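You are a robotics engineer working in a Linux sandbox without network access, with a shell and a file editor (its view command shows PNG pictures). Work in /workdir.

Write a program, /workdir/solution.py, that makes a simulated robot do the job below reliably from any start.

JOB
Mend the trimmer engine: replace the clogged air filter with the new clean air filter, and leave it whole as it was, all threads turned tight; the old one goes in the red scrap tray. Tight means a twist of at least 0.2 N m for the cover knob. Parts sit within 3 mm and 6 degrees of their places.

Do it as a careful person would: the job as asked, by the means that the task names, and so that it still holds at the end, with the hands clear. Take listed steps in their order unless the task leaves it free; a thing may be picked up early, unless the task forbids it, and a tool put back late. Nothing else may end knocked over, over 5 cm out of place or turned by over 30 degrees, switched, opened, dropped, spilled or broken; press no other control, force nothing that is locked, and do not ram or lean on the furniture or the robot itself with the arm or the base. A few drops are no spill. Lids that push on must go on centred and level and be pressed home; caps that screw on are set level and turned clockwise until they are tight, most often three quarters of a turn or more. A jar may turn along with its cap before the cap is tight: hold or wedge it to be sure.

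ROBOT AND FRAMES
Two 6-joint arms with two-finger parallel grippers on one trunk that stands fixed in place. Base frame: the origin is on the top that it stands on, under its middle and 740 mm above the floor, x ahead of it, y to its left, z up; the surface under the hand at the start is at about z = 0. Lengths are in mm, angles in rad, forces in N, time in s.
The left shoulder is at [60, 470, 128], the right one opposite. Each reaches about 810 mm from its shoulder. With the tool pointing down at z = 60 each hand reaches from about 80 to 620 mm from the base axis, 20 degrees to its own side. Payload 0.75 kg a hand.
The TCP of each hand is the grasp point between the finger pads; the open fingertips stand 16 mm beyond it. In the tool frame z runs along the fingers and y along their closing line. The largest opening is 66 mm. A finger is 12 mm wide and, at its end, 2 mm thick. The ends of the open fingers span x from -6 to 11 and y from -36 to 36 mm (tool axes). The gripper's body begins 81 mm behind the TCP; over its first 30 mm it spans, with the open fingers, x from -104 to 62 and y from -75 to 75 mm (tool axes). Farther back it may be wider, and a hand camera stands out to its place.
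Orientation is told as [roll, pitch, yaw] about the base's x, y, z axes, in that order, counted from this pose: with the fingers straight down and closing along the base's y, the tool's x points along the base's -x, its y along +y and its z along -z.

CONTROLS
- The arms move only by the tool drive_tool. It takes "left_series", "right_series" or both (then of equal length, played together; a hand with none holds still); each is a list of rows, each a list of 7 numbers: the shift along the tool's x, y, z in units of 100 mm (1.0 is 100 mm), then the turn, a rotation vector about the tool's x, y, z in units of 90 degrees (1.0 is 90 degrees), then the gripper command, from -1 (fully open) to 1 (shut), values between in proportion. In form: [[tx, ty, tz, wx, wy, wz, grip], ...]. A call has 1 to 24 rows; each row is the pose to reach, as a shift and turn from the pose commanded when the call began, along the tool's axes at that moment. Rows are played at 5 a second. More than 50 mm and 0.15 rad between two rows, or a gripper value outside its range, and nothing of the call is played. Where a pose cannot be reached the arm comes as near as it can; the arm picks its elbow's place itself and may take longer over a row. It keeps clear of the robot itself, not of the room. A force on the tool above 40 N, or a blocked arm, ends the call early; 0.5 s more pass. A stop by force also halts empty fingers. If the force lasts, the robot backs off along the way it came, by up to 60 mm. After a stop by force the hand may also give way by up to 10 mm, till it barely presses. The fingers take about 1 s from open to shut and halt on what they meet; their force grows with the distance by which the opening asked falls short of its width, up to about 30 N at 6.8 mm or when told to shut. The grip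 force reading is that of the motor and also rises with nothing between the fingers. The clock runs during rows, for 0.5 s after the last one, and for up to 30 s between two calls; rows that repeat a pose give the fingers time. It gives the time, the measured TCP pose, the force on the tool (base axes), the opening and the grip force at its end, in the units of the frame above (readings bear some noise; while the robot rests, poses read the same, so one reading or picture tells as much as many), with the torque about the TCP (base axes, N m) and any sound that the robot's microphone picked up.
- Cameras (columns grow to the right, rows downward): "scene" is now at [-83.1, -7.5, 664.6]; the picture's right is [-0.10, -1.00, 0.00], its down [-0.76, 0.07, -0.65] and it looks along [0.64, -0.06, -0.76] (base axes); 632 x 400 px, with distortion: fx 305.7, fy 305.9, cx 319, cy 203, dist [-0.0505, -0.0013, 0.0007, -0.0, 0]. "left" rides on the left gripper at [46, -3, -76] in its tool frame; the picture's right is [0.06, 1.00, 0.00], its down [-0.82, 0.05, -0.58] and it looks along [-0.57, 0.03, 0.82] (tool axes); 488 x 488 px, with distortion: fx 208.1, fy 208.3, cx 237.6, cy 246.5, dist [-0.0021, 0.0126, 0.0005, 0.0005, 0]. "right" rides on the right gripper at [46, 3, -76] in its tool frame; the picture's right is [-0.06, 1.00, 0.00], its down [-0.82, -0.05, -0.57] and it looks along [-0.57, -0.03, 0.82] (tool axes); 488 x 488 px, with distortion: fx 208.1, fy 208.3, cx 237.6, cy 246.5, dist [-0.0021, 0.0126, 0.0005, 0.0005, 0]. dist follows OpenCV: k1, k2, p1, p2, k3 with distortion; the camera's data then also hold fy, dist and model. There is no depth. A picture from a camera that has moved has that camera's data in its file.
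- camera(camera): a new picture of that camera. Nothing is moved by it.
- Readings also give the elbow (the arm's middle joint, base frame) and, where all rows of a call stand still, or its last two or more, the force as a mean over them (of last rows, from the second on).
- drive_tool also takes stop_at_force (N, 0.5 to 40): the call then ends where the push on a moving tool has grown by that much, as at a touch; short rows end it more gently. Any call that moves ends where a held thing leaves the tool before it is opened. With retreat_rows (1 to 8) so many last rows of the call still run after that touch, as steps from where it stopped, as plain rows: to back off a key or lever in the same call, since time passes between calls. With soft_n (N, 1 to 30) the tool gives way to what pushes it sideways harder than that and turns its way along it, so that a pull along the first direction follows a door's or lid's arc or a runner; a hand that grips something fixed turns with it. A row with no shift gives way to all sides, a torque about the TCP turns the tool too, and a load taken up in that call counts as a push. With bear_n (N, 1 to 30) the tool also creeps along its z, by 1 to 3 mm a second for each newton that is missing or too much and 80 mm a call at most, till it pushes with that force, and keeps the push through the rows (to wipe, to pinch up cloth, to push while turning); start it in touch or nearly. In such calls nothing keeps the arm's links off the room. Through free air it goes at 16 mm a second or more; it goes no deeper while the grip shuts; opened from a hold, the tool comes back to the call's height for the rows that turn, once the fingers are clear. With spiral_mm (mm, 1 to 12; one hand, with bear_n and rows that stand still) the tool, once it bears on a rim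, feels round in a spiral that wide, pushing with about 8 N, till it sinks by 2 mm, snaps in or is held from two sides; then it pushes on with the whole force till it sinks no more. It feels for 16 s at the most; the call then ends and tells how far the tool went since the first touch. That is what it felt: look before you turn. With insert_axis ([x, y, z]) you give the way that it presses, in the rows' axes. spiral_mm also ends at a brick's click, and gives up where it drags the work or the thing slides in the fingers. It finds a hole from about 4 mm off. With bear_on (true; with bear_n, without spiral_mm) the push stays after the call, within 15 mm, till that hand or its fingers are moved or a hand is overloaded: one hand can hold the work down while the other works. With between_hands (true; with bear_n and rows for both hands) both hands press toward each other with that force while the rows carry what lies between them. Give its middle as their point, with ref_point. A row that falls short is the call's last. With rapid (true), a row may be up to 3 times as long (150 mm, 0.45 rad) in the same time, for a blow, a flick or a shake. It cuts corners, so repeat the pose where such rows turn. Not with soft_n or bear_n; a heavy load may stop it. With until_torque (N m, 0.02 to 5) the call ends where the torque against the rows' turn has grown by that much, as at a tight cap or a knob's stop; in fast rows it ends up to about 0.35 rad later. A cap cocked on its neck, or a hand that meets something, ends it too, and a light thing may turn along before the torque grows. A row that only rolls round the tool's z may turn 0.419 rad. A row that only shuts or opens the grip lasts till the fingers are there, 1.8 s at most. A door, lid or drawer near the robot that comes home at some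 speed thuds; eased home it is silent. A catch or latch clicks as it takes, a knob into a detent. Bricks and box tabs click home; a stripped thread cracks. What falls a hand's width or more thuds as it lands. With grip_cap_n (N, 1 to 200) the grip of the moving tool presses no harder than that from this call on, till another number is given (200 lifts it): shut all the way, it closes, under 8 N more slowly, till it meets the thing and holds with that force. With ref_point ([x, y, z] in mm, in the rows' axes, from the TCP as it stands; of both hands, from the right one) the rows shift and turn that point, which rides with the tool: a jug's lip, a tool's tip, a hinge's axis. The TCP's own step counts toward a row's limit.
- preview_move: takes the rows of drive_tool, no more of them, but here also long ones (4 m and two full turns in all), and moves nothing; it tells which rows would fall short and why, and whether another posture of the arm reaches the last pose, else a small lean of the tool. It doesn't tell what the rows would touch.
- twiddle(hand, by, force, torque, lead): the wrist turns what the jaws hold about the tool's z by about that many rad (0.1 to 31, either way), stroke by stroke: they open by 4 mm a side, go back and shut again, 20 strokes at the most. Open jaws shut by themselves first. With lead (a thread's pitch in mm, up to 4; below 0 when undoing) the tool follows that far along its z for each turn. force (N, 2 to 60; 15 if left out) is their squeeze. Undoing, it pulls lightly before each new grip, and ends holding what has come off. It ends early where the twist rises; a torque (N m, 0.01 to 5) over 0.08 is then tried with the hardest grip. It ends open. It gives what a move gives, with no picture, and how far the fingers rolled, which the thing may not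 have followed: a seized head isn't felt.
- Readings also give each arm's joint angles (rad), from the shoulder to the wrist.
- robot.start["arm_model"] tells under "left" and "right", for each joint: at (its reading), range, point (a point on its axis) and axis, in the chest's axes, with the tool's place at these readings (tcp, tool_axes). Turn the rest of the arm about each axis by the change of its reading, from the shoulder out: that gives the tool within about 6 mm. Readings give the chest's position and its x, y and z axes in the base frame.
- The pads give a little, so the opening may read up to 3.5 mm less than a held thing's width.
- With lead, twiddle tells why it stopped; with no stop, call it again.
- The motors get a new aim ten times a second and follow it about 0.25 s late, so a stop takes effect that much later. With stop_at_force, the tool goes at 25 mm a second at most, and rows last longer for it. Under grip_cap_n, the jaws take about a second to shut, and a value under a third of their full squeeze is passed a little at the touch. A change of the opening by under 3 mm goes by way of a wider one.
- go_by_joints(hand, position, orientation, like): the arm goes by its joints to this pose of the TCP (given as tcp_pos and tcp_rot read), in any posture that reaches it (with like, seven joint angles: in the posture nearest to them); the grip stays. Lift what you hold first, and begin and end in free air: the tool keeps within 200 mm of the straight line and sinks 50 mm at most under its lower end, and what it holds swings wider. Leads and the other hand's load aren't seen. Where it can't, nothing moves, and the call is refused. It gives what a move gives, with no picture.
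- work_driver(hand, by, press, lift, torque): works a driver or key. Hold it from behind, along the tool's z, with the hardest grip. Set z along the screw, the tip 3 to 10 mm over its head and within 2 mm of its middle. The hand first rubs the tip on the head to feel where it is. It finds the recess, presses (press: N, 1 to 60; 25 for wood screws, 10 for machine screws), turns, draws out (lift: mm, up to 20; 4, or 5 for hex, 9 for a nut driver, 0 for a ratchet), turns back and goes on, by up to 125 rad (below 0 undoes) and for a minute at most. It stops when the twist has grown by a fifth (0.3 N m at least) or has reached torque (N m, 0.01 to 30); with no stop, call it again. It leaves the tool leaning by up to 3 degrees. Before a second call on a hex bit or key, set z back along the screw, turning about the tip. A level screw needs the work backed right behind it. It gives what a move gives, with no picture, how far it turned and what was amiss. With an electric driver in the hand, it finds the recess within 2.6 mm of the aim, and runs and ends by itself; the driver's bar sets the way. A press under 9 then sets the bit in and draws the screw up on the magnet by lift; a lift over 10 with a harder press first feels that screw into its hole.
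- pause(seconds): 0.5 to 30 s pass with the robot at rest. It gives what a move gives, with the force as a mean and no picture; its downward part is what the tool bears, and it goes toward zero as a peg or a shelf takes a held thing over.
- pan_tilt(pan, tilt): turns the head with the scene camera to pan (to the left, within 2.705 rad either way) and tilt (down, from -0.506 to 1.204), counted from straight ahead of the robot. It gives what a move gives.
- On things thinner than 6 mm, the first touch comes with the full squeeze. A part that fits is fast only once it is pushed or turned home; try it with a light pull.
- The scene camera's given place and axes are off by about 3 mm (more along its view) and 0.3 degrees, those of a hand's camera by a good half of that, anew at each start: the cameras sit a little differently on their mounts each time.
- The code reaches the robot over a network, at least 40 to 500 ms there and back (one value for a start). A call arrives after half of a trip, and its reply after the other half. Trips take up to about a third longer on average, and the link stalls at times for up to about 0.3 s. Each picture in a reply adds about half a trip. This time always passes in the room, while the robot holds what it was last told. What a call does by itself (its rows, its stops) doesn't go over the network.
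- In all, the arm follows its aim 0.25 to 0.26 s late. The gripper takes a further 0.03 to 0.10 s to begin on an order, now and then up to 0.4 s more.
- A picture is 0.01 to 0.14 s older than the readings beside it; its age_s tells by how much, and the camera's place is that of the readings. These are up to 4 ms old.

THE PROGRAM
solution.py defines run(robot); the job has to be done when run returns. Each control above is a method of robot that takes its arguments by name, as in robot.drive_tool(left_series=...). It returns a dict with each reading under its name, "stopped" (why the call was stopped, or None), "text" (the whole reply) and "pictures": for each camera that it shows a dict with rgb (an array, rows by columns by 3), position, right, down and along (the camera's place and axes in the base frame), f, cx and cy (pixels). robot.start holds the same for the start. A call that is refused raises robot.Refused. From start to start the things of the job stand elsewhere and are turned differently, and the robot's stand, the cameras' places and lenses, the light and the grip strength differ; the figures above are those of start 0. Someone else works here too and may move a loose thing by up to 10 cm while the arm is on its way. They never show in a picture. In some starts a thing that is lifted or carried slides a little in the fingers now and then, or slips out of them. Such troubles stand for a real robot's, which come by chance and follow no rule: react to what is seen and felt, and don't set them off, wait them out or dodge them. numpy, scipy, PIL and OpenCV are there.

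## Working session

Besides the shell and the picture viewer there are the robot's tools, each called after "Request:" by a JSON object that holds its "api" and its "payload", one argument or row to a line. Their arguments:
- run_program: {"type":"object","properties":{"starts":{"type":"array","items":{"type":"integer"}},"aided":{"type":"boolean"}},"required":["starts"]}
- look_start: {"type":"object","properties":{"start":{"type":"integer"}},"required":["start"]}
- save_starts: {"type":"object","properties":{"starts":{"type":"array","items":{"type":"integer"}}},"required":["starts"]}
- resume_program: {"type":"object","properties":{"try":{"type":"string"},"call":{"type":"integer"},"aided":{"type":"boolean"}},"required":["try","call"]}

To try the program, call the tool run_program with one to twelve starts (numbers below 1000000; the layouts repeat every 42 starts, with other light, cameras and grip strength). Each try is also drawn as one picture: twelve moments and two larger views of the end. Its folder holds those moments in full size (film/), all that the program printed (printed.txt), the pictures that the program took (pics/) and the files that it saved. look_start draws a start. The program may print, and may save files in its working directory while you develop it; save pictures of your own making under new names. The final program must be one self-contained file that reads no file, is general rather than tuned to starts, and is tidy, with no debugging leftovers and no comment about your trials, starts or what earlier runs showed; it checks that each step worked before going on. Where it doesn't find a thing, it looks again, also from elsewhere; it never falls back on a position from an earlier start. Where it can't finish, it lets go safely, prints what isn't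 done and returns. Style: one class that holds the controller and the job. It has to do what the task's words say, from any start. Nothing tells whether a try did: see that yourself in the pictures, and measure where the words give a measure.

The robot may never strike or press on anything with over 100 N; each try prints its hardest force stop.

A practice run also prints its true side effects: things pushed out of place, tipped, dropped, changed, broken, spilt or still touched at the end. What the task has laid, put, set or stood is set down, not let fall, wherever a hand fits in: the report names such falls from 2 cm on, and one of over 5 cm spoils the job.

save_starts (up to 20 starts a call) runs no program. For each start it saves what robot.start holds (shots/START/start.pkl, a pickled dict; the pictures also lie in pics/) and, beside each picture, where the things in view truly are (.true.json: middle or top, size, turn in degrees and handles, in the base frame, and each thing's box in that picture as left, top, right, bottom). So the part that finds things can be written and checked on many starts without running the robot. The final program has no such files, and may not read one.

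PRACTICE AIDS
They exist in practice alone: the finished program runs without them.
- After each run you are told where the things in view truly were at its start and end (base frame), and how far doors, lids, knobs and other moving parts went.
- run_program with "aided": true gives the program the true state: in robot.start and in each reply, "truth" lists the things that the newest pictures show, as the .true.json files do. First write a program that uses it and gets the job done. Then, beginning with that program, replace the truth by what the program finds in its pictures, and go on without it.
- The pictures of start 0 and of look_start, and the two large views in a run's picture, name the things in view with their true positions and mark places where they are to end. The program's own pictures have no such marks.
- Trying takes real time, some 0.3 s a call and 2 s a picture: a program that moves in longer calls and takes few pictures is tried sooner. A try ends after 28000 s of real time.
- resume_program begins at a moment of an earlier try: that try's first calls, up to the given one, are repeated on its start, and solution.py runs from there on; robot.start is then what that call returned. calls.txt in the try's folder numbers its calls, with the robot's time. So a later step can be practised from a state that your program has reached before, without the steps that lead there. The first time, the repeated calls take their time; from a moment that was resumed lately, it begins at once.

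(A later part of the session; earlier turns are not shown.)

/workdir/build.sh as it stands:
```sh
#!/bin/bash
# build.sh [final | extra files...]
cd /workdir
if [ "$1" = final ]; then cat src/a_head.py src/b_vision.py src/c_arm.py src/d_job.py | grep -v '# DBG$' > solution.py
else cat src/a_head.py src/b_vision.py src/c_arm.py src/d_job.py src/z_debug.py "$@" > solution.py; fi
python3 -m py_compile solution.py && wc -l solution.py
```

```bash
cd /workdir; sed -n 701,980p src/d_job.py; cat src/x3.py
```

```text
        place = inverse(self.frame("tray")) @ self.fetch("old", self.frame("tray") @ np.array(places))
        side, middle = self.owner["old"], self.frame("tray")[:3, 3]
        across = np.cross(EZ, middle - self.shoulder[side])
        across *= 125 * np.sign(across[0]) / np.linalg.norm(across)
        self.travel(side, self.lookout(side, middle + across, 170))
        self.doubt("tray", 3, 0.03)
        if "tray" not in self.look(side, "tray"):
            self.lost_sight("tray")
        self.set_down("old", self.frame("tray") @ place)
        self.laid = True
        if not self.scrapped():
            raise RuntimeError("the clogged filter isn't well inside the tray")

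    def thread_on(self, name, yaw, rest):
        """Lowers the held part over the stud till it is borne, no more than rest over its seat."""
        side, part = self.owner[name], PARTS[name]
        shoulder, seat = self.shoulder[side], upright(z=part.seat, yaw=yaw)
        clear = STUD + part.height - part.seat

        def goal(height, aside=(0, 0)):
            return self.frame("engine") @ upright(*aside, height) @ seat @ inverse(self.within[name])

        def state():
            seen = self.look(side)
            if "engine" not in seen and self.frame(name)[2, 3] - part.height > SEAT + STUD:
                self.lost_sight("engine")
            if name not in seen:
                raise RuntimeError(f"the {part.label} sits oddly in the fingers")
            mouth = carry(inverse(self.frame("engine")) @ self.frame(name), (0, 0, STUD - part.seat - part.entry))
            return mouth[:2], mouth[2] - STUD + part.entry

        self.travel(side, raised(goal(0), clear + 22, shoulder))
        self.doubt("engine", 1, 0.01)
        state()
        for aside in ((0, 0), (0, 0), (1.2, 0), (-1.2, 0), (0, 1.2), (0, -1.2)):
            if self.frame(name)[2, 3] - part.height > SEAT + STUD + 8:
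                self.move(side, raised(goal(0), clear + 8, shoulder), 6)
                state()
            for height in (8, 5.5, 4, 3, 2.5):
                self.move(side, goal(part.entry + height, aside), 4)
                offset, _ = state()
                if np.linalg.norm(offset - aside) < 0.8:
                    break
            if part.entry > rest + 10:
                for _ in range(2):
                    self.move(side, goal(part.entry - 8, aside), 1.5, stop_at_force=12)
                    depth = part.entry - state()[1]
                    if depth > -1.5:
                        break
                if depth < 3:
                    self.rise(side, 8)
                    continue
                aside = (0, 0)
            heights = [np.inf, np.inf]
            while len(heights) < 4 or heights[-1] < heights[-3] - 2:
                self.move(side, goal(-5 + (rest > 5) * 6, aside), 2.5, stop_at_force=12)
                self.doubt("engine", 0.3, 0.003)
                heights.append(state()[1])
                if heights[-1] < rest:
                    return
            self.move(side, goal(part.entry + 8), 5)
        raise RuntimeError(f"the {part.label} doesn't go on to the stud")

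    def fit(self, name):
        """Puts the filter or the cover on the engine and sees that it is seated."""
        part = PARTS[name]
        seats = np.array([upright(z=part.seat, yaw=yaw) for yaw in np.arange(0, 6.28, part.period)])
        seat = inverse(self.frame("engine")) @ self.fetch(name, self.frame("engine") @ seats)
        side = self.owner[name]
        self.thread_on(name, heading(seat), 2.0)
        self.let_go(side, name, "engine")
        if name not in self.look(side, name):
            self.lost_sight(name)
        if not self.seated(name):
            raise RuntimeError(f"the {part.label} isn't seated")

    # The knob

    def sweep(self, side, hold):
        """The longest stroke that a hand can make with this hold on the knob."""
        engine = self.frame("engine")
        bearing = np.arctan2(*(engine[:3, 3] - self.shoulder[side])[1::-1])
        yaws = bearing - heading(engine) - heading(hold @ DOWN) + np.linspace(-SWIVEL, SWIVEL, 55)
        frames = engine @ np.array([upright(z=PARTS["knob"].seat, yaw=yaw) for yaw in yaws])
        blocked = self.rooms("knob", [(side, hold)], frames)[0] <= 0
        run = max(np.split(np.arange(55), np.flatnonzero(blocked)), key=len)
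        return Stroke(side, hold, yaws[run[min(1, len(run) - 1)]], yaws[run[-1]])

    def best_stroke(self):
        strokes = [self.sweep(side, grasp(PARTS["knob"], lean)) for lean, side in product(LEANS, SIDES)]
        stroke = max(strokes, key=lambda stroke: (stroke.high - stroke.low) * np.exp(-3 * abs(stroke.hold[2, 0]))
                     + 0.2 * (stroke.side == "left"))
        if stroke.high - stroke.low < 0.8:
            raise RuntimeError("no hand can turn the knob")
        return stroke

    def knob_yaw(self, stroke):
        """Where in its stroke the hand is."""
        knob = inverse(self.frame("engine")) @ self.frame(stroke.side) @ inverse(stroke.hold)
        middle = (stroke.low + stroke.high) / 2
        return middle + wrapped(heading(knob) - middle)

    def spin(self, stroke, yaw, step=0.4, **options):
        """Turns the hand about the stud to a yaw of its stroke, and tells whether it was stopped."""
        side, angle = stroke.side, yaw - self.knob_yaw(stroke)
        if np.abs(stroke.hold[:2, 2:]).max() > 0.01:
            knob = self.frame("engine") @ upright(z=self.within["knob"][2, 3] + 8 * (self.opening[side] > 0))
            yaws = np.linspace(yaw - angle, yaw, int(abs(angle) / min(step, 0.12)) + 2)[1:]
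            return self.drive(side, [knob @ upright(yaw=yaw) @ stroke.hold for yaw in yaws], **options)
        count = int(abs(angle) / step) + 1
        for rows in np.array_split(np.full(count, angle / count), count // 25 + 1):
            self.slack[side][5] -= rows.sum() * np.sign(self.chain[side].axes[5] @ self.chain[side].tool[:3, 2])
            if self.play(side, [np.r_[np.zeros(5), -roll] for roll in np.cumsum(rows)], **options):
                return True
        return False

    def reach_for_knob(self, stroke, yaw):
        self.within["knob"] = upright(z=self.within["knob"][2, 3])
        self.reach_for(stroke.side, "knob", upright(yaw=yaw) @ stroke.hold)

    def grip_knob(self, stroke, yaw):
        """Grips the knob squarely at a yaw of the stroke, and gives its height over its seat."""
        side = stroke.side
        self.doubt("engine", 0.7, 0.007)
        if "engine" not in self.look(side, "knob"):
            self.lost_sight("engine")
        self.within["knob"] = upright(z=self.within["knob"][2, 3])
        goal = self.frame("knob") @ upright(yaw=yaw) @ stroke.hold
        for slack in (1.0, 2.0, 2.5, 2.5):
            level, up, angle = self.miss(side, goal)
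            if max(level / 1.2, abs(up) / 1.5, angle / 0.04) > slack:
                self.move(side, goal, 5)
        self.close_on(side, "knob")
        return self.within["knob"][2, 3] - PARTS["knob"].seat

    def knob_is_loose(self, side):
        """Pulls lightly on the gripped knob, and tells whether it follows."""
        start = self.frame(side)
        for height in (3.5, 7):
            self.move(side, upright(z=height) @ start, 2, loaded=True)
            if self.frame(side)[2, 3] - start[2, 3] < 0.45 * height:
                return False
        return True

    def undo_knob(self):
        stroke, self.tight = self.best_stroke(), False
        side, hold, low, high = stroke
        gain = (high - low) / (2 * np.pi)
        self.reach_for_knob(stroke, low)
        for _ in range(int(12 / gain)):
            height = self.grip_knob(stroke, low) + gain
            self.spin(stroke, high)
            self.within["knob"][2, 3] += gain
            if height > THREAD - 2 and self.knob_is_loose(side):
                self.within["knob"] = inverse(self.frame("engine")) @ self.frame(side) @ inverse(hold)
                return self.lift_off(side, "knob")
            self.fingers(side, PARTS["knob"].width + 18)
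            self.spin(stroke, low)
        raise RuntimeError("the knob doesn't come off")

    def start_knob(self):
        """Sets the knob on the stud and gives it a first turn, pressing lightly so that the thread catches."""
        part = PARTS["knob"]
        self.fetch("knob", self.frame("engine") @ np.array([upright(z=part.seat, yaw=k * np.pi / 8) for k in range(16)]))
        side = self.owner["knob"]
        stroke = self.sweep(side, inverse(self.within["knob"]))
        self.thread_on("knob", stroke.high, THREAD + 3)
        self.owner["knob"], self.within["knob"] = "engine", upright(z=part.seat + THREAD)
        self.spin(stroke, stroke.low, bear_n=3, until_torque=0.25)
        self.fingers(side, part.width + 18)
        self.rise(side, 30)

    def torque_up(self, stroke):
        """Turns the gripped knob on in small steps, and tells whether it has come to resist as a tight one does."""
        side, most = stroke.side, 0.0
        self.fingers(side, 0, 200)
        for _ in range(12):
            if most > TIGHT or self.knob_yaw(stroke) < stroke.low - 0.1:
                break
            self.play(side, [twist_of(inverse(stroke.hold) @ upright(yaw=-0.03) @ stroke.hold)], loaded=True)
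            most = max(most, self.readings[side + "_moment"][2])
            print("    tq", self.readings[side + "_moment"], round(self.knob_yaw(stroke), 3))  # DBG
        return most > TIGHT - 0.03

    def tighten_knob(self):
        """Runs the knob down till it is tight on the cover; where it doesn't get there, it comes off again."""
        stroke, part = self.best_stroke(), PARTS["knob"]
        side, _, low, high = stroke
        gain = (high - low) / (2 * np.pi)
        self.reach_for_knob(stroke, high)
        for count in range(int(14 / gain)):
            height = self.grip_knob(stroke, high)
            press = {"bear_n": 3} if height > THREAD - 1.5 else {}
            stopped = self.spin(stroke, low, 0.4 if height > gain + 0.7 else 0.15, until_torque=0.12, **press)
            tight = stopped and self.torque_up(stroke)
            self.fingers(side, part.width + 18)
            if tight or height > THREAD + 2 - 0.6 * gain * count > 2:
                break
            self.within["knob"][2, 3] -= gain * (not stopped)
            self.spin(stroke, high)
        self.rise(side, 30)
        self.look(side, "knob", "cover")
        self.tight = tight and self.within["knob"][2, 3] < part.seat + 1.5
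        if not self.tight:
            self.undo_knob()
            raise RuntimeError("the knob doesn't run down its thread")

    # The whole job

    def check_scrap(self):
        last = self.frame("old")
        self.checked = self.visit("old", last, 0)
        if not self.checked:
            self.lose("old", last)

    def steps(self):
        """What is still to be done, in order: a title, a method and its arguments."""
        owner = self.owner
        filter_due = not self.seated("new")
        cover_due = filter_due or not self.seated("cover")
        steps = [(not self.mapped, "find the engine and the trays", self.survey)]
        steps += [(owner[name] is None, f"find the {part.label}", self.search, name) for name, part in PARTS.items()]
        steps += [(self.upset(name), f"turn the {part.label} over", self.turn_over, name) for name, part in PARTS.items()]
        steps += [(cover_due and owner["knob"] == "engine", "undo the knob", self.undo_knob),
                  (cover_due and owner["knob"] != "table", "lay the knob aside", self.lay_aside, "knob"),
                  (filter_due and owner["cover"] != "table", "lay the cover aside", self.lay_aside, "cover"),
                  (not self.scrapped(), "put the clogged filter in the red tray", self.scrap),
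                  (filter_due, "fit the clean filter", self.fit, "new"),
                  (cover_due, "fit the cover", self.fit, "cover"),
                  (cover_due or owner["knob"] != "engine", "start the knob on its thread", self.start_knob),
                  (not self.tight, "tighten the knob", self.tighten_knob),
                  (not self.checked, "check the red tray", self.check_scrap)]
        return [step for due, *step in steps if due]

    def attempt(self, title, method, *arguments):
        """Runs a step, and tells whether it worked."""
        try:
            method(*arguments)
            return True
        except (RuntimeError, ValueError, self.robot.Refused) as trouble:
            print(f"Trouble when trying to {title}: {trouble}")
            return False

    def draw_back(self):
        """Gets the hands clear of the work."""
        for side in SIDES:
            if not self.resting[side]:
                if not self.held(side):
                    self.fingers(side, OPEN)
                self.rise(side, 60)

    def withdraw(self):
        """Sets down what the hands still hold, and brings the arms to rest."""
        for side in SIDES:
            if self.held(side):
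                (self.turn_over if self.upset(self.held(side)) else self.lay_aside)(self.held(side))
        for side in SIDES:
            self.rest(side)

    def mend(self):
        failures = Counter()
        for _ in range(50):
            steps = self.steps()
            if not steps or failures[steps[0][0]] == 5:
                break
            if not self.attempt(*steps[0]):
                failures[steps[0][0]] += 1
                self.attempt("draw the hands back", self.draw_back)
        undone = [title for title, *_ in self.steps()]
        for _ in range(3):
            if self.attempt("bring the arms to rest", self.withdraw):
                break
            self.attempt("draw the hands back", self.draw_back)
        print("Not done: " + "; ".join(undone) if undone else "Done: the clean filter is in and the knob is tight.")


def run(robot):
    Mechanic(robot).mend()


# Practice only: lets parts go at random moments of a carry.
TAGS = dict(knob="cover knob", cover="filter cover", old="clogged air filter", new="clean air filter")
SHOTS, CHANCE = True, 0.9


def _lift(self, side, name):
    self.__dict__.setdefault("dice", np.random.default_rng(int(abs(self.robot.start["left_tcp_pos"][0] * 1000 + self.state[18] * 77))))
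    done = self.__dict__.setdefault("dropped", set())
    phase = name, self.owner[name] == "engine" or name == "old", self.seated("new")
    self.fuse = None
    if phase not in done and self.dice.random() < CHANCE:
        self.fuse = int(self.dice.integers(8, 30) if self.owner[name] == "engine" else self.dice.integers(18, 48))
    done.add(phase)
    return _old_lift(self, side, name)


def _play(self, side, twists, loaded=False, **options):
    name = self.held(side)
    if name and self.opening[side] == 0 and getattr(self, "fuse", None) is not None:
        if self.fuse >= len(twists):
            self.fuse -= len(twists)
        else:
            k, self.fuse = self.fuse, None
            grips = [1.0] * k + 3 * [max(-1, 1 - 2 * (PARTS[name].width + 8) / OPEN)]
            rows = [[float(v) for v in (*t[:3] / 100, *t[3:] / (np.pi / 2), g)] for t, g in zip(list(twists) + 3 * [twists[-1]], grips)]
            self.call("drive_tool", **{side + "_series": rows[:24]})
            self.slack[side] = np.zeros(6)
            self.lose(name, self.frame(name))
            self.fallen = name
            raise RuntimeError(f"the {name} was let go at {self.frame(name)[:3, 3].round()}")
    return Mechanic.play(self, side, twists, loaded, **options)


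def _search(self, name):
    if getattr(self, "fallen", None) == name:
        self.fallen, truth, views = None, None, []
        engine, last = self.frame("engine"), self.frame(name)
        if SHOTS:
            points = [last[:3, 3]] + [carry(engine, p) for p in ((30, 0, 0), (30, -95, 0), (30, 105, 0))]
            for k, point in enumerate(points + [None]):
                picture, camera, mask = (*self.overview(), None) if point is None else self.view(self.nearest(point + 60 * EY), point[:2], 270)
                truth = self.truth.get(TAGS[name], truth)
                views.append(dict(n=self.n, camera=camera, mask=mask is not None and np.packbits(mask), engine=self.frame("engine")))
            self.traces.append(dict(n=-1, owner="drop", name=name, views=views, truth=truth, last=last, engine=self.frame("engine"), true_engine=self.truth.get("trimmer engine"),
                                    obstacles=self.obstacles(), stack=tuple(self.engine_model())))
            if truth:
                print("Done drop", name, "from", carry(inverse(engine), last[:3, 3]).round(), "to", carry(inverse(engine), truth["centre"]).round()[:2], "z", truth["foot_top_z"], "tilt", truth["tilt"])
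    try:
        return _old_search(self, name)
    except RuntimeError:
        self.quit = True
        raise


def _steps(self):
    steps = Mechanic.steps(self)
    return [] if getattr(self, "quit", 0) or (steps and steps[0][0] == "tighten the knob") else steps


_old_lift, _old_search = Debug.lift_off, Debug.search
Debug.lift_off, Debug.play, Debug.search, Debug.steps = _lift, _play, _search, _steps
```

```bash
cd /workdir; cp -r src src_025; ./build.sh final; cat src/z_debug.py
```

```text
1721 solution.py


import pickle, time, traceback
np.set_printoptions(precision=2, suppress=True, linewidth=200)


import builtins
_out = []


def print(*a):
    text = " ".join(map(str, a))
    _out.append(text)
    if text.startswith(("Trouble", "Done", "Not done", "END")):
        builtins.print(text)


class Debug(Mechanic):
    VERBOSE = 1

    def __init__(self, robot):
        self.snaps = {}
        self.n, self.log, self.traces, self.truth, self.depth = 0, [], [], {}, 0
        super().__init__(robot)

    def call(self, control, **arguments):
        out = super().call(control, **arguments)
        self.n += 1
        self.log.append((self.n, control, arguments, {k: v for k, v in out.items() if k not in ("pictures", "arm_model")}))
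        if control == "camera":
            self.truth = {t["name"]: t for t in out.get("truth", [])}
        extra = [l for l in out["text"].split("\n") if l.strip() and "stops so far" not in l.lower() and not l.startswith(("right", "chest", "head", "left", "time", "truth", "stops so far"))]
        if control != "camera" and (extra or out["stopped"]):
            print("    !", self.n, [e[:130] for e in extra] or out["stopped"][:130])
        return out

    def drive(self, side, tools, **options):
        stopped = super().drive(side, tools, **options)
        if self.VERBOSE:
            e = self.frame(side)[:3, 3] - tools[-1][:3, 3]
            a = np.degrees(twist_of(inverse(tools[-1]) @ self.frame(side))[3:])
            r = self.readings
            print(f"    d{self.n} t{r['time']:.0f} {side[0]} to", tools[-1][:3, 3].round(0), "err", e, a, "F", r[side + "_wrist_force"], "w", r[side + "_width"], "n", len(tools), "STOP" if stopped else "")
        return stopped

    def spin(self, stroke, yaw, *a, **options):
        side, angle = stroke.side, yaw - self.knob_yaw(stroke)
        stopped = super().spin(stroke, yaw, *a, **options)
        r = self.readings
        print(f"    s{self.n} t{r['time']:.0f} spin {angle:.2f} F", r[side + "_wrist_force"], "M", r[side + "_moment"], "w", r[side + "_width"], "j6", r[side + "_joint angles"][6], "z %.1f" % self.frame(side)[2, 3], "STOP" if stopped else "")
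        return stopped

    def trace(self, side, name, picture, mask, prior, spread, fit):
        model = self.engine_model() if name == "engine" else None
        self.traces.append(dict(n=self.n, side=side, name=name, mask=np.packbits(mask), prior=prior, spread=spread, fit=tuple(fit), model=model and tuple(model), owner=self.owner.get(name)))
        t = twist_of(inverse(prior) @ fit.frame)
        print(f"    p{self.n} {name}/{self.owner.get(name, '')} sup {fit.support:.2f} n {fit.count} strain {strain(prior, fit.frame, spread):.0f}", t[:3], np.degrees(t[3:]))

    def note(self, name, camera, mask, middle, yaw):
        self.traces.append(dict(n=self.n, side="", name=name, mask=np.packbits(mask), camera=camera, middle=middle, yaw=yaw, owner="note", fit=(np.eye(4), 0, 0, 0), model=None))

    def look(self, side, *names):
        seen = super().look(side, *names)
        out = []
        for name in seen:
            if name in PARTS and self.owner[name] != "table":
                f = inverse(self.frame("engine")) @ self.frame(name)
                if np.hypot(*f[:2, 3]) < 15:
                    out += [name, f[:3, 3] - PARTS[name].seat * EZ, np.degrees(twist_of(upright(yaw=-heading(f)) @ f)[3:5]), "yaw %.1f" % np.degrees(heading(f))]
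                if self.owner[name] in SIDES:
                    w = self.within[name]
                    out += ["inhand", w[:3, 3], np.degrees(w[:2, 2])]
        for key, t in self.truth.items():
            for name, tag in (("knob", "cover knob"), ("cover", "filter cover"), ("old", "clogged air filter"), ("new", "clean air filter")):
                if key == tag and name in seen:
                    out += ["T", name, t["centre"], t["yaw"], t.get("tilt"), "est", carry(self.frame(name), (0, 0, -PARTS[name].height / 2))]
            if key == "trimmer engine" and "engine" in seen:
                out += ["TE", t["centre"][:2], t["yaw"]]
        if out:
            print("      =", *out)
        return seen


def _announce(method):
    def wrapper(self, *a, **k):
        print(f"[{method.__name__} {' '.join(x for x in a if isinstance(x, str))}] n={self.n} t={self.readings['time']:.0f}")
        t0 = time.process_time()
        out = method(self, *a, **k)
        if method.__name__ in ("plan", "best_stroke", "sweep_"):
            print("   ->", [(x if not isinstance(x, np.ndarray) else (x[:3, 3].round().tolist(), round(np.degrees(heading(x))), x[:2, 2].round(2).tolist())) for x in out], "%.1fs" % (time.process_time() - t0))
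        return out
    return wrapper


for _name in "survey visit visit_stud plan best_stroke reach_for lift_off set_down thread_on search draw_back torque_up".split():
    setattr(Debug, _name, _announce(getattr(Mechanic, _name)))


RESUME = None


def _attempt(self, title, method, *arguments):
    self.snaps[self.n] = pickle.dumps({**{k: v for k, v in self.__dict__.items() if k not in ("robot", "log", "traces", "snaps", "readings")}, "chain": {k: tuple(v) for k, v in self.chain.items()}})
    print(f"STEP {title} at n={self.n} t={self.readings['time']:.0f} cpu={time.process_time():.0f} wall={time.time() - T0:.0f}")
    return Mechanic.attempt(self, title, method, *arguments)


Debug.attempt, T0 = _attempt, time.time()


def run(robot):
    if RESUME:
        import base64, zlib
        m = Debug.__new__(Debug)
        m.__dict__.update(pickle.loads(zlib.decompress(base64.b64decode(RESUME))), robot=robot, readings=robot.start, log=[], traces=[], snaps={})
        m.__dict__.update({"mapped": True, "tight": False, "checked": False, **m.__dict__})
        m.chain = {k: Chain(*v) for k, v in m.chain.items()}
        m.scenery = [(f, {1: TRAY_BULK, 2: WALL_BULK}.get(len(b), LEAFLET_BULK)) for f, b in m.scenery]
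        m.__dict__.setdefault("chance", np.random.default_rng(0))
        m.__dict__.setdefault("laid", m.owner["old"] == "table")
        if not any(b is WALL_BULK for f, b in m.scenery): m.scenery.append((upright(x=645), WALL_BULK))
    else:
        m = Debug(robot)
    try:
        m.mend()
    finally:
        print("END t", m.readings["time"], "calls", m.n, "cpu", round(time.process_time()))
        print("offsets", (1000 * m.state[:6]).round(), m.state[6:9], (1000 * m.state[9:15]).round(), m.state[15:18])
        open("debug.txt", "w").write("\n".join(_out))
        pickle.dump(dict(log=m.log, traces=m.traces, mount=m.mount, snaps=m.snaps), open("log.pkl", "wb"))
```

Request:
{"api": "run_program", "payload": {
  "starts": [200,201,202,203,204,205,206,207,208,209,210,211],
  "aided": false
}}

```text
start 200: the program ran to its end; ended at 539 s after 278 calls; force stops 0; side effects: none; picture: runs/026_start200/film.png
truly, at the start (base frame, mm): trimmer engine middle [219.0, 37.0, 99.0], turned -49.0 degrees; clean air filter middle [333.0, 274.0, 15.0], turned 82.0 degrees; filter cover middle [186.0, 79.0, 157.0], turned -49.0 degrees; cover knob middle [186.0, 79.0, 186.0], turned -49.0 degrees; scrap tray top [317.0, -220.0, 4.0], turned -104.0 degrees; blue spares tray middle [323.0, 296.0, 6.0], turned -103.0 degrees; red scrap tray middle [317.0, -220.0, 6.0], turned -104.0 degrees; engine leaflet middle [556.0, -248.0, 133.0], turned -90.0 degrees
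truly, at the end (base frame, mm): trimmer engine middle [213.0, 42.0, 99.0], turned -53.0 degrees; filter cover middle [182.0, 86.0, 157.0], turned -53.0 degrees; cover knob middle [182.0, 85.0, 186.0], turned -160.0 degrees; clogged air filter middle [315.0, -221.0, 15.0], turned -58.0 degrees; scrap tray top [317.0, -220.0, 4.0], turned -104.0 degrees; blue spares tray middle [323.0, 296.0, 6.0], turned -103.0 degrees; red scrap tray middle [317.0, -220.0, 6.0], turned -104.0 degrees; engine leaflet middle [556.0, -248.0, 133.0], turned -90.0 degrees; blue t-shirt middle [396.0, 696.0, 2.0], its own corners (two of the hem, then the upper outer ends) [[229.0, 465.0, 2.0], [562.0, 465.0, 2.0], [648.0, 811.0, 3.0], [144.0, 811.0, 3.0]], the middle of its top edge [396.0, 899.0, 2.0], 100% lying open
Done: the clean filter is in and the knob is tight.

start 201: the program ran to its end; ended at 532 s after 354 calls; force stops 0; side effects: none; picture: runs/026_start201/film.png
truly, at the start (base frame, mm): trimmer engine middle [270.0, -7.0, 99.0], turned -63.0 degrees; clean air filter middle [250.0, 271.0, 15.0], turned 128.0 degrees; filter cover middle [248.0, 41.0, 157.0], turned -63.0 degrees; cover knob middle [248.0, 41.0, 186.0], turned -63.0 degrees; scrap tray top [260.0, -268.0, 4.0], turned -100.0 degrees; red scrap tray middle [260.0, -268.0, 6.0], turned -100.0 degrees; blue spares tray middle [245.0, 300.0, 6.0], turned -106.0 degrees; engine leaflet middle [477.0, -389.0, 133.0], turned -89.0 degrees
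truly, at the end (base frame, mm): trimmer engine middle [262.0, 2.0, 99.0], turned -66.0 degrees; filter cover middle [243.0, 51.0, 157.0], turned -66.0 degrees; cover knob middle [243.0, 51.0, 186.0], turned 112.0 degrees; clogged air filter middle [255.0, -272.0, 15.0], turned -9.0 degrees; scrap tray top [260.0, -268.0, 4.0], turned -100.0 degrees; engine leaflet middle [477.0, -389.0, 133.0], turned -89.0 degrees; blue spares tray middle [245.0, 300.0, 6.0], turned -106.0 degrees; red scrap tray middle [260.0, -268.0, 6.0], turned -100.0 degrees; blue t-shirt middle [346.0, 646.0, 2.0], its own corners (two of the hem, then the upper outer ends) [[179.0, 415.0, 2.0], [512.0, 415.0, 2.0], [598.0, 761.0, 3.0], [93.0, 761.0, 3.0]], the middle of its top edge [346.0, 849.0, 2.0], 100% lying open
Trouble when trying to put the clogged filter in the red tray: the clogged filter has left the fingers
Trouble when trying to put the clogged filter in the red tray: the hand doesn't come to rest over the clogged filter
Done: the clean filter is in and the knob is tight.

start 202: the program ran to its end; ended at 537 s after 299 calls; force stops 0; side effects: none; picture: runs/026_start202/film.png
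truly, at the start (base frame, mm): trimmer engine middle [263.0, -13.0, 99.0], turned -115.0 degrees; clean air filter middle [257.0, 303.0, 15.0], turned -148.0 degrees; filter cover middle [287.0, 35.0, 157.0], turned -115.0 degrees; cover knob middle [287.0, 35.0, 186.0], turned -115.0 degrees; scrap tray top [276.0, -344.0, 4.0], turned -109.0 degrees; blue spares tray middle [237.0, 288.0, 6.0], turned -126.0 degrees; engine leaflet middle [509.0, -288.0, 133.0], turned -87.0 degrees; red scrap tray middle [276.0, -344.0, 6.0], turned -109.0 degrees
truly, at the end (base frame, mm): trimmer engine middle [262.0, -10.0, 99.0], turned -114.0 degrees; filter cover middle [285.0, 38.0, 157.0], turned -114.0 degrees; cover knob middle [285.0, 37.0, 186.0], turned 97.0 degrees; clogged air filter middle [266.0, -349.0, 15.0], turned 116.0 degrees; scrap tray top [276.0, -344.0, 4.0], turned -109.0 degrees; red scrap tray middle [276.0, -344.0, 6.0], turned -109.0 degrees; blue spares tray middle [237.0, 288.0, 6.0], turned -126.0 degrees; engine leaflet middle [509.0, -288.0, 133.0], turned -87.0 degrees; blue t-shirt middle [346.0, 646.0, 2.0], its own corners (two of the hem, then the upper outer ends) [[179.0, 415.0, 2.0], [512.0, 415.0, 2.0], [598.0, 761.0, 3.0], [93.0, 761.0, 3.0]], the middle of its top edge [346.0, 849.0, 2.0], 100% lying open
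Done: the clean filter is in and the knob is tight.

start 203: the program ran to its end; ended at 849 s after 506 calls; force stops 0; side effects: none; picture: runs/026_start203/film.png
truly, at the start (base frame, mm): trimmer engine middle [319.0, -42.0, 99.0], turned -141.0 degrees; clean air filter middle [388.0, 213.0, 15.0], turned -40.0 degrees; filter cover middle [362.0, -11.0, 157.0], turned -141.0 degrees; cover knob middle [362.0, -11.0, 186.0], turned -141.0 degrees; scrap tray top [278.0, -359.0, 4.0], turned -74.0 degrees; blue t-shirt middle [396.0, 596.0, 2.0], its own corners (two of the hem, then the upper outer ends) [[229.0, 365.0, 2.0], [562.0, 365.0, 2.0], [648.0, 711.0, 3.0], [143.0, 711.0, 3.0]], the middle of its top edge [396.0, 799.0, 2.0], 100% lying open; red scrap tray middle [278.0, -359.0, 6.0], turned -74.0 degrees; blue spares tray middle [368.0, 214.0, 6.0], turned -58.0 degrees
truly, at the end (base frame, mm): trimmer engine middle [319.0, -42.0, 99.0], turned -141.0 degrees; filter cover middle [362.0, -10.0, 157.0], turned -141.0 degrees; cover knob middle [362.0, -10.0, 186.0], turned -9.0 degrees; clogged air filter middle [276.0, -363.0, 15.0], turned 16.0 degrees; scrap tray top [278.0, -359.0, 4.0], turned -74.0 degrees; red scrap tray middle [278.0, -359.0, 6.0], turned -74.0 degrees; engine leaflet middle [543.0, -420.0, 133.0], turned -96.0 degrees; blue t-shirt middle [396.0, 596.0, 2.0], its own corners (two of the hem, then the upper outer ends) [[229.0, 365.0, 2.0], [562.0, 365.0, 2.0], [648.0, 711.0, 3.0], [143.0, 711.0, 3.0]], the middle of its top edge [396.0, 799.0, 2.0], 100% lying open; blue spares tray middle [368.0, 214.0, 6.0], turned -58.0 degrees
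Done: the clean filter is in and the knob is tight.

start 204: the program ran to its end; ended at 475 s after 295 calls; force stops 0; side effects: none; picture: runs/026_start204/film.png
truly, at the start (base frame, mm): trimmer engine middle [328.0, 16.0, 99.0], turned -69.0 degrees; clean air filter middle [166.0, 42.0, 11.0], turned 176.0 degrees; filter cover middle [310.0, 67.0, 157.0], turned -69.0 degrees; cover knob middle [310.0, 67.0, 186.0], turned -69.0 degrees; scrap tray top [281.0, -298.0, 4.0], turned -82.0 degrees; blue spares tray middle [320.0, 278.0, 6.0], turned -63.0 degrees; red scrap tray middle [281.0, -298.0, 6.0], turned -82.0 degrees; engine leaflet middle [509.0, -379.0, 133.0], turned -89.0 degrees
truly, at the end (base frame, mm): trimmer engine middle [328.0, 18.0, 99.0], turned -68.0 degrees; filter cover middle [310.0, 69.0, 157.0], turned -68.0 degrees; cover knob middle [310.0, 68.0, 186.0], turned 165.0 degrees; clogged air filter middle [272.0, -300.0, 15.0], turned 8.0 degrees; scrap tray top [281.0, -298.0, 4.0], turned -82.0 degrees; red scrap tray middle [281.0, -298.0, 6.0], turned -82.0 degrees; engine leaflet middle [509.0, -379.0, 133.0], turned -89.0 degrees; blue spares tray middle [320.0, 278.0, 6.0], turned -63.0 degrees; blue t-shirt middle [346.0, 646.0, 2.0], its own corners (two of the hem, then the upper outer ends) [[179.0, 415.0, 2.0], [512.0, 415.0, 2.0], [598.0, 761.0, 3.0], [94.0, 761.0, 3.0]], the middle of its top edge [346.0, 849.0, 2.0], 100% lying open
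Done: the clean filter is in and the knob is tight.

start 205: the program ran to its end; ended at 463 s after 294 calls; force stops 0; side effects: none; picture: runs/026_start205/film.png
truly, at the start (base frame, mm): trimmer engine middle [213.0, 32.0, 99.0], turned -61.0 degrees; clean air filter middle [315.0, 390.0, 15.0], turned -90.0 degrees; filter cover middle [189.0, 79.0, 157.0], turned -61.0 degrees; cover knob middle [189.0, 79.0, 186.0], turned -61.0 degrees; scrap tray top [303.0, -234.0, 4.0], turned -70.0 degrees; blue spares tray middle [331.0, 367.0, 6.0], turned -80.0 degrees; red scrap tray middle [303.0, -234.0, 6.0], turned -70.0 degrees; engine leaflet middle [562.0, -198.0, 133.0], turned -92.0 degrees
truly, at the end (base frame, mm): trimmer engine middle [213.0, 32.0, 99.0], turned -61.0 degrees; filter cover middle [189.0, 80.0, 157.0], turned -61.0 degrees; cover knob middle [189.0, 79.0, 186.0], turned -177.0 degrees; clogged air filter middle [301.0, -236.0, 15.0], turned -70.0 degrees; scrap tray top [303.0, -234.0, 4.0], turned -70.0 degrees; blue spares tray middle [331.0, 367.0, 6.0], turned -80.0 degrees; red scrap tray middle [303.0, -234.0, 6.0], turned -70.0 degrees; engine leaflet middle [562.0, -198.0, 133.0], turned -92.0 degrees
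Done: the clean filter is in and the knob is tight.

start 206: the program ran to its end; ended at 486 s after 280 calls; force stops 0; side effects: none; picture: runs/026_start206/film.png
truly, at the start (base frame, mm): trimmer engine middle [242.0, 27.0, 99.0], turned -147.0 degrees; clean air filter middle [354.0, 270.0, 15.0], turned 36.0 degrees; filter cover middle [287.0, 54.0, 157.0], turned -147.0 degrees; cover knob middle [287.0, 54.0, 186.0], turned -147.0 degrees; scrap tray top [324.0, -210.0, 4.0], turned -102.0 degrees; blue spares tray middle [334.0, 290.0, 6.0], turned -80.0 degrees; red scrap tray middle [324.0, -210.0, 6.0], turned -102.0 degrees; engine leaflet middle [543.0, -246.0, 133.0], turned -88.0 degrees
truly, at the end (base frame, mm): trimmer engine middle [245.0, 29.0, 99.0], turned -147.0 degrees; filter cover middle [290.0, 57.0, 157.0], turned -147.0 degrees; cover knob middle [290.0, 57.0, 186.0], turned 56.0 degrees; clogged air filter middle [324.0, -214.0, 15.0], turned 169.0 degrees; scrap tray top [325.0, -210.0, 4.0], turned -102.0 degrees; blue spares tray middle [334.0, 290.0, 6.0], turned -80.0 degrees; red scrap tray middle [325.0, -210.0, 6.0], turned -102.0 degrees; engine leaflet middle [543.0, -246.0, 133.0], turned -88.0 degrees; blue t-shirt middle [396.0, 696.0, 2.0], its own corners (two of the hem, then the upper outer ends) [[229.0, 465.0, 2.0], [562.0, 465.0, 2.0], [648.0, 811.0, 3.0], [144.0, 811.0, 3.0]], the middle of its top edge [396.0, 899.0, 2.0], 100% lying open
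Done: the clean filter is in and the knob is tight.

start 207: the program ran to its end; ended at 469 s after 274 calls; force stops 0; side effects: none; picture: runs/026_start207/film.png
truly, at the start (base frame, mm): trimmer engine middle [235.0, 9.0, 99.0], turned -76.0 degrees; clean air filter middle [380.0, 348.0, 15.0], turned -177.0 degrees; filter cover middle [224.0, 61.0, 157.0], turned -76.0 degrees; cover knob middle [224.0, 61.0, 186.0], turned -76.0 degrees; scrap tray top [243.0, -252.0, 4.0], turned -87.0 degrees; blue spares tray middle [352.0, 338.0, 6.0], turned -106.0 degrees; red scrap tray middle [243.0, -252.0, 6.0], turned -87.0 degrees; engine leaflet middle [553.0, -243.0, 133.0], turned -91.0 degrees
truly, at the end (base frame, mm): trimmer engine middle [235.0, 9.0, 99.0], turned -76.0 degrees; filter cover middle [224.0, 62.0, 157.0], turned -76.0 degrees; cover knob middle [224.0, 61.0, 186.0], turned 150.0 degrees; clogged air filter middle [240.0, -260.0, 15.0], turned 3.0 degrees; scrap tray top [243.0, -252.0, 4.0], turned -87.0 degrees; blue spares tray middle [352.0, 338.0, 6.0], turned -106.0 degrees; red scrap tray middle [243.0, -252.0, 6.0], turned -87.0 degrees; engine leaflet middle [553.0, -243.0, 133.0], turned -91.0 degrees; blue t-shirt middle [396.0, 696.0, 2.0], its own corners (two of the hem, then the upper outer ends) [[229.0, 465.0, 2.0], [562.0, 465.0, 2.0], [648.0, 811.0, 3.0], [144.0, 811.0, 3.0]], the middle of its top edge [396.0, 899.0, 2.0], 100% lying open
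Done: the clean filter is in and the knob is tight.

start 208: the program ran to its end; ended at 547 s after 275 calls; force stops 0; side effects: none; picture: runs/026_start208/film.png
truly, at the start (base frame, mm): trimmer engine middle [318.0, 115.0, 99.0], turned -43.0 degrees; clean air filter middle [219.0, 389.0, 15.0], turned 14.0 degrees; filter cover middle [281.0, 153.0, 157.0], turned -43.0 degrees; cover knob middle [281.0, 153.0, 186.0], turned -43.0 degrees; scrap tray top [193.0, -149.0, 4.0], turned -89.0 degrees; blue spares tray middle [245.0, 368.0, 6.0], turned -111.0 degrees; engine leaflet middle [490.0, -278.0, 133.0], turned -90.0 degrees
truly, at the end (base frame, mm): trimmer engine middle [314.0, 117.0, 99.0], turned -45.0 degrees; filter cover middle [277.0, 156.0, 157.0], turned -45.0 degrees; cover knob middle [278.0, 156.0, 186.0], turned -28.0 degrees; clogged air filter middle [189.0, -144.0, 15.0], turned -179.0 degrees; scrap tray top [193.0, -149.0, 4.0], turned -89.0 degrees; blue spares tray middle [244.0, 368.0, 6.0], turned -111.0 degrees; engine leaflet middle [490.0, -278.0, 133.0], turned -90.0 degrees; red scrap tray middle [193.0, -149.0, 6.0], turned -89.0 degrees; blue t-shirt middle [346.0, 746.0, 2.0], its own corners (two of the hem, then the upper outer ends) [[179.0, 515.0, 2.0], [512.0, 515.0, 2.0], [598.0, 861.0, 3.0], [94.0, 861.0, 3.0]], the middle of its top edge [346.0, 949.0, 2.0], 100% lying open
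Done: the clean filter is in and the knob is tight.

start 209: the program ran to its end; ended at 548 s after 284 calls; force stops 0; side effects: none; picture: runs/026_start209/film.png
truly, at the start (base frame, mm): trimmer engine middle [325.0, 47.0, 99.0], turned -90.0 degrees; clean air filter middle [176.0, 187.0, 11.0], turned 172.0 degrees; filter cover middle [328.0, 100.0, 157.0], turned -90.0 degrees; cover knob middle [328.0, 100.0, 186.0], turned -90.0 degrees; scrap tray top [220.0, -218.0, 4.0], turned -83.0 degrees; red scrap tray middle [220.0, -218.0, 6.0], turned -83.0 degrees; blue spares tray middle [350.0, 380.0, 6.0], turned -66.0 degrees; engine leaflet middle [525.0, -257.0, 133.0], turned -91.0 degrees
truly, at the end (base frame, mm): trimmer engine middle [325.0, 48.0, 99.0], turned -90.0 degrees; filter cover middle [326.0, 101.0, 157.0], turned -90.0 degrees; cover knob middle [327.0, 101.0, 186.0], turned 146.0 degrees; clogged air filter middle [221.0, -223.0, 15.0], turned 96.0 degrees; scrap tray top [220.0, -218.0, 4.0], turned -83.0 degrees; blue spares tray middle [350.0, 380.0, 6.0], turned -66.0 degrees; red scrap tray middle [220.0, -218.0, 6.0], turned -83.0 degrees; engine leaflet middle [525.0, -257.0, 133.0], turned -91.0 degrees; blue t-shirt middle [346.0, 746.0, 2.0], its own corners (two of the hem, then the upper outer ends) [[179.0, 515.0, 2.0], [512.0, 515.0, 2.0], [598.0, 861.0, 3.0], [93.0, 861.0, 3.0]], the middle of its top edge [346.0, 949.0, 2.0], 100% lying open
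Done: the clean filter is in and the knob is tight.

start 210: the program ran to its end; ended at 600 s after 349 calls; force stops 0; side effects: none; picture: runs/026_start210/film.png
truly, at the start (base frame, mm): trimmer engine middle [261.0, 4.0, 99.0], turned -102.0 degrees; clean air filter middle [386.0, 312.0, 15.0], turned -69.0 degrees; filter cover middle [274.0, 56.0, 157.0], turned -102.0 degrees; cover knob middle [274.0, 56.0, 186.0], turned -102.0 degrees; scrap tray top [259.0, -286.0, 4.0], turned -83.0 degrees; red scrap tray middle [259.0, -286.0, 6.0], turned -83.0 degrees; engine leaflet middle [528.0, -269.0, 133.0], turned -90.0 degrees; blue spares tray middle [386.0, 312.0, 6.0], turned -69.0 degrees
truly, at the end (base frame, mm): trimmer engine middle [260.0, 7.0, 99.0], turned -102.0 degrees; filter cover middle [273.0, 58.0, 157.0], turned -102.0 degrees; cover knob middle [273.0, 58.0, 186.0], turned 142.0 degrees; clogged air filter middle [251.0, -292.0, 15.0], turned 9.0 degrees; scrap tray top [259.0, -286.0, 4.0], turned -83.0 degrees; red scrap tray middle [259.0, -286.0, 6.0], turned -83.0 degrees; blue spares tray middle [386.0, 312.0, 6.0], turned -69.0 degrees; engine leaflet middle [528.0, -269.0, 133.0], turned -90.0 degrees; blue t-shirt middle [396.0, 696.0, 2.0], its own corners (two of the hem, then the upper outer ends) [[229.0, 465.0, 2.0], [562.0, 465.0, 2.0], [648.0, 811.0, 3.0], [144.0, 811.0, 3.0]], the middle of its top edge [396.0, 899.0, 2.0], 100% lying open
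Trouble when trying to put the clogged filter in the red tray: the hand doesn't come to rest over the clogged filter
Done: the clean filter is in and the knob is tight.

start 211: the program ran to its end; ended at 580 s after 321 calls; force stops 0; side effects: none; picture: runs/026_start211/film.png
truly, at the start (base frame, mm): trimmer engine middle [277.0, 93.0, 99.0], turned -67.0 degrees; clean air filter middle [497.0, 242.0, 11.0], turned 21.0 degrees; filter cover middle [257.0, 142.0, 157.0], turned -67.0 degrees; cover knob middle [257.0, 142.0, 186.0], turned -67.0 degrees; scrap tray top [354.0, -212.0, 4.0], turned -120.0 degrees; blue spares tray middle [345.0, 345.0, 6.0], turned -77.0 degrees; red scrap tray middle [354.0, -212.0, 6.0], turned -120.0 degrees
truly, at the end (base frame, mm): trimmer engine middle [276.0, 93.0, 99.0], turned -67.0 degrees; filter cover middle [256.0, 143.0, 157.0], turned -67.0 degrees; cover knob middle [257.0, 143.0, 186.0], turned 121.0 degrees; clogged air filter middle [351.0, -215.0, 15.0], turned 150.0 degrees; scrap tray top [354.0, -212.0, 4.0], turned -120.0 degrees; blue spares tray middle [345.0, 345.0, 6.0], turned -77.0 degrees; red scrap tray middle [354.0, -212.0, 6.0], turned -120.0 degrees
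Done: the clean filter is in and the knob is tight.
```

View /workdir/runs/026_start201/film.png

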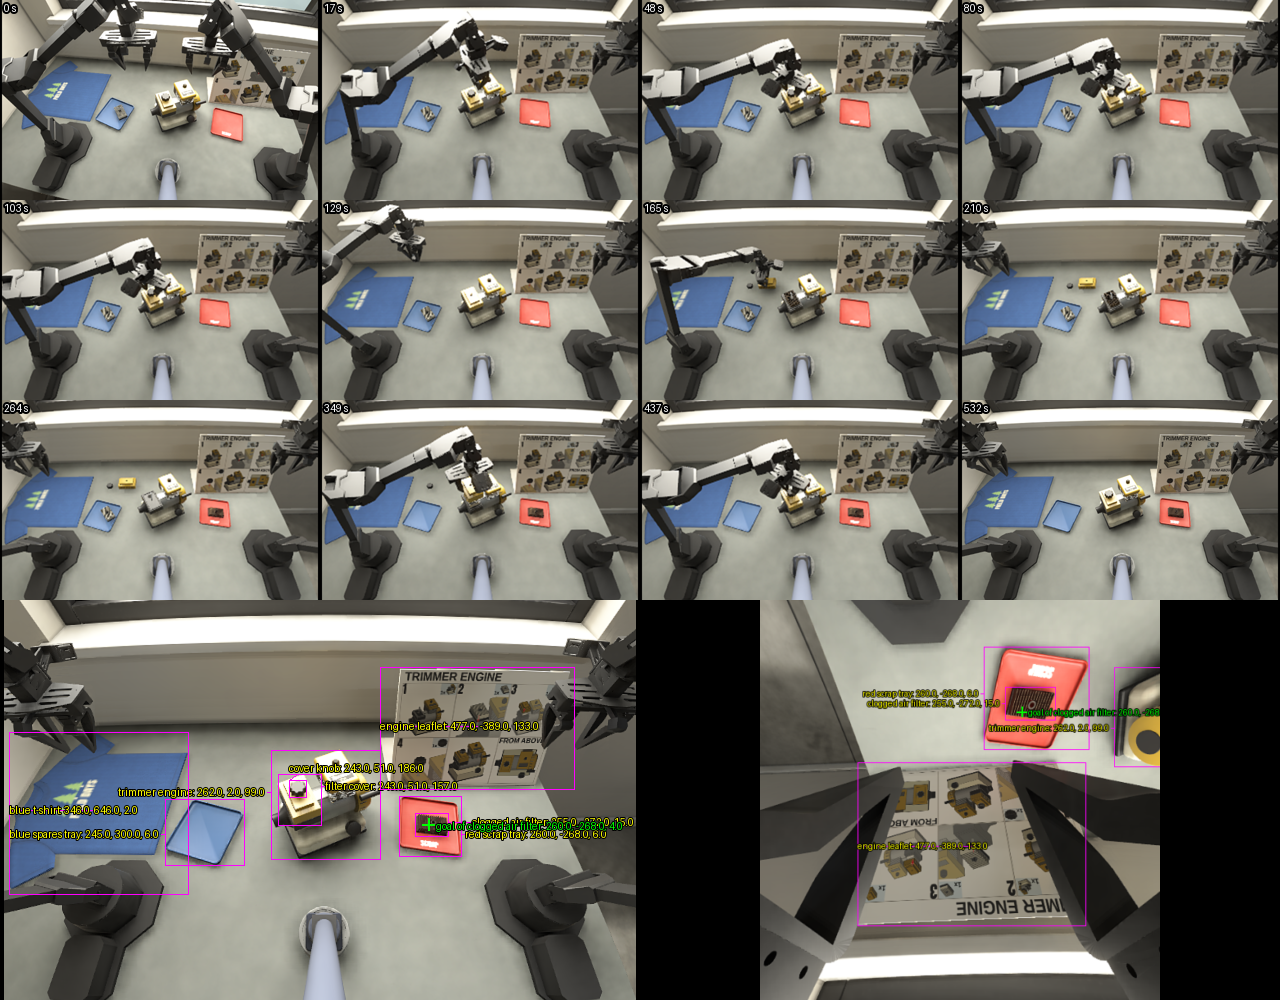

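```bash
cd /workdir; cp solution.py final_026.py; ls runs/026_start201; cat runs/026_start201/printed.txt; head -c 1500 runs/026_start201/calls.txt
```

```text
calls.txt
film
film.png
pics
printed.txt
solution.py
Trouble when trying to put the clogged filter in the red tray: the clogged filter has left the fingers
Trouble when trying to put the clogged filter in the red tray: the hand doesn't come to rest over the clogged filter
Done: the clean filter is in and the knob is tight.
1 3.0 s drive_tool
2 3.1 s camera
3 6.9 s drive_tool
4 7.1 s camera
5 8.4 s pan_tilt
6 8.5 s camera
7 12.1 s pan_tilt
8 12.2 s camera
9 17.2 s drive_tool
10 17.2 s camera
11 21.1 s drive_tool
12 21.2 s camera
13 28.4 s drive_tool
14 30.8 s drive_tool
15 30.8 s camera
16 32.3 s drive_tool
17 32.4 s camera
18 34.5 s drive_tool
19 35.3 s drive_tool
20 35.4 s camera
21 36.4 s drive_tool
22 36.5 s camera
23 36.9 s camera
24 39.0 s drive_tool
25 42.4 s drive_tool
26 43.4 s drive_tool
27 46.6 s drive_tool
28 46.7 s camera
29 48.3 s drive_tool
30 49.7 s drive_tool
31 53.1 s drive_tool
32 54.5 s drive_tool
33 57.8 s drive_tool
34 57.9 s camera
35 59.4 s drive_tool
36 60.8 s drive_tool
37 64.4 s drive_tool
38 65.6 s drive_tool
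39 68.8 s drive_tool
40 68.9 s camera
41 71.0 s drive_tool
42 74.2 s drive_tool
43 75.2 s drive_tool
44 78.5 s drive_tool
45 78.6 s camera
46 80.0 s drive_tool
47 81.4 s drive_tool
48 85.3 s drive_tool
49 86.5 s drive_tool
50 89.7 s drive_tool
51 89.8 s camera
52 91.3 s drive_tool
53 92.7 s drive_tool
54 96.1 s drive_tool
55 97.1 s drive_tool
56 98.3 s drive_tool
57 101.7 s drive_tool
58 101.8 s camera
59 103.3 s drive_tool
60 104.9 s drive_tool
61 108.1 s drive_tool
62 109.1 s drive_tool
63 110.0 s drive_tool
64 113.5 s drive_tool
65 113.6 s camera
66 115.2 s drive_tool
67 116.5 s drive_tool
68 119.9 s drive_tool
69 120.9 s drive_tool
70 121.9 s drive_tool
71 122.9 s drive_tool
72 123.0 s camera
73 128.7 s drive_tool
74 130.5 s drive_tool
75 130.6 s camera
76 13
```

```bash
cd /workdir; grep -H "left the fingers" runs/0[12]*/printed.txt | grep -v 025_ | cut -c1-170; grep -H "Trouble" runs/02[2346]*/printed.txt | grep -v "left the fingers" | sed 's/.*Trouble when trying to //' | sort | uniq -c | sort -rn | head -30
```

```text
runs/016_start6/printed.txt:Trouble at 'fit the cover': the cover has left the fingers
runs/016_start6/printed.txt:Trouble at 'fit the cover': the cover has left the fingers
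runs/019_start36/printed.txt:Trouble when trying to fit the cover: the cover has left the fingers
runs/019_start36/printed.txt:Trouble when trying to fit the cover: the cover has left the fingers
runs/019_start6/printed.txt:Trouble when trying to fit the clean filter: the clean filter has left the fingers
runs/020_start36/printed.txt:Trouble when trying to fit the clean filter: the clean filter has left the fingers
runs/024_start103/printed.txt:Trouble when trying to put the clogged filter in the red tray: the clogged filter has left the fingers
runs/024_start95/printed.txt:Trouble when trying to put the clogged filter in the red tray: the clogged filter has left the fingers
runs/026_start201/printed.txt:Trouble when trying to put the clogged filter in the red tray: the clogged filter has left the fingers
      5 find the clogged filter: the clogged filter isn't to be seen
      4 put the clogged filter in the red tray: the fingers didn't close on the clogged filter
      4 fit the clean filter: the clean filter sits oddly in the fingers
      4 edge: there is no way to carry the knob
      3 start the knob on its thread: the knob isn't where it was
      2 put the clogged filter in the red tray: the hand doesn't come to rest over the clogged filter
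      2 fit the clean filter: the clean filter isn't where it was
      1 runs/023_start33/printed.txt:Trouble ignored new 255
      1 runs/023_start33/printed.txt:Trouble ignored new 245
      1 runs/023_start33/printed.txt:Trouble ignored new 242
      1 runs/023_start33/printed.txt:Trouble ignored new 240
      1 put the clogged filter in the red tray: the right arm was stopped on its way
      1 flip: there is no way to carry the cover
      1 flip: there is no way to carry the clean filter
      1 fit the cover: the cover isn't where it was
      1 fit the clean filter: the engine isn't where it was
```

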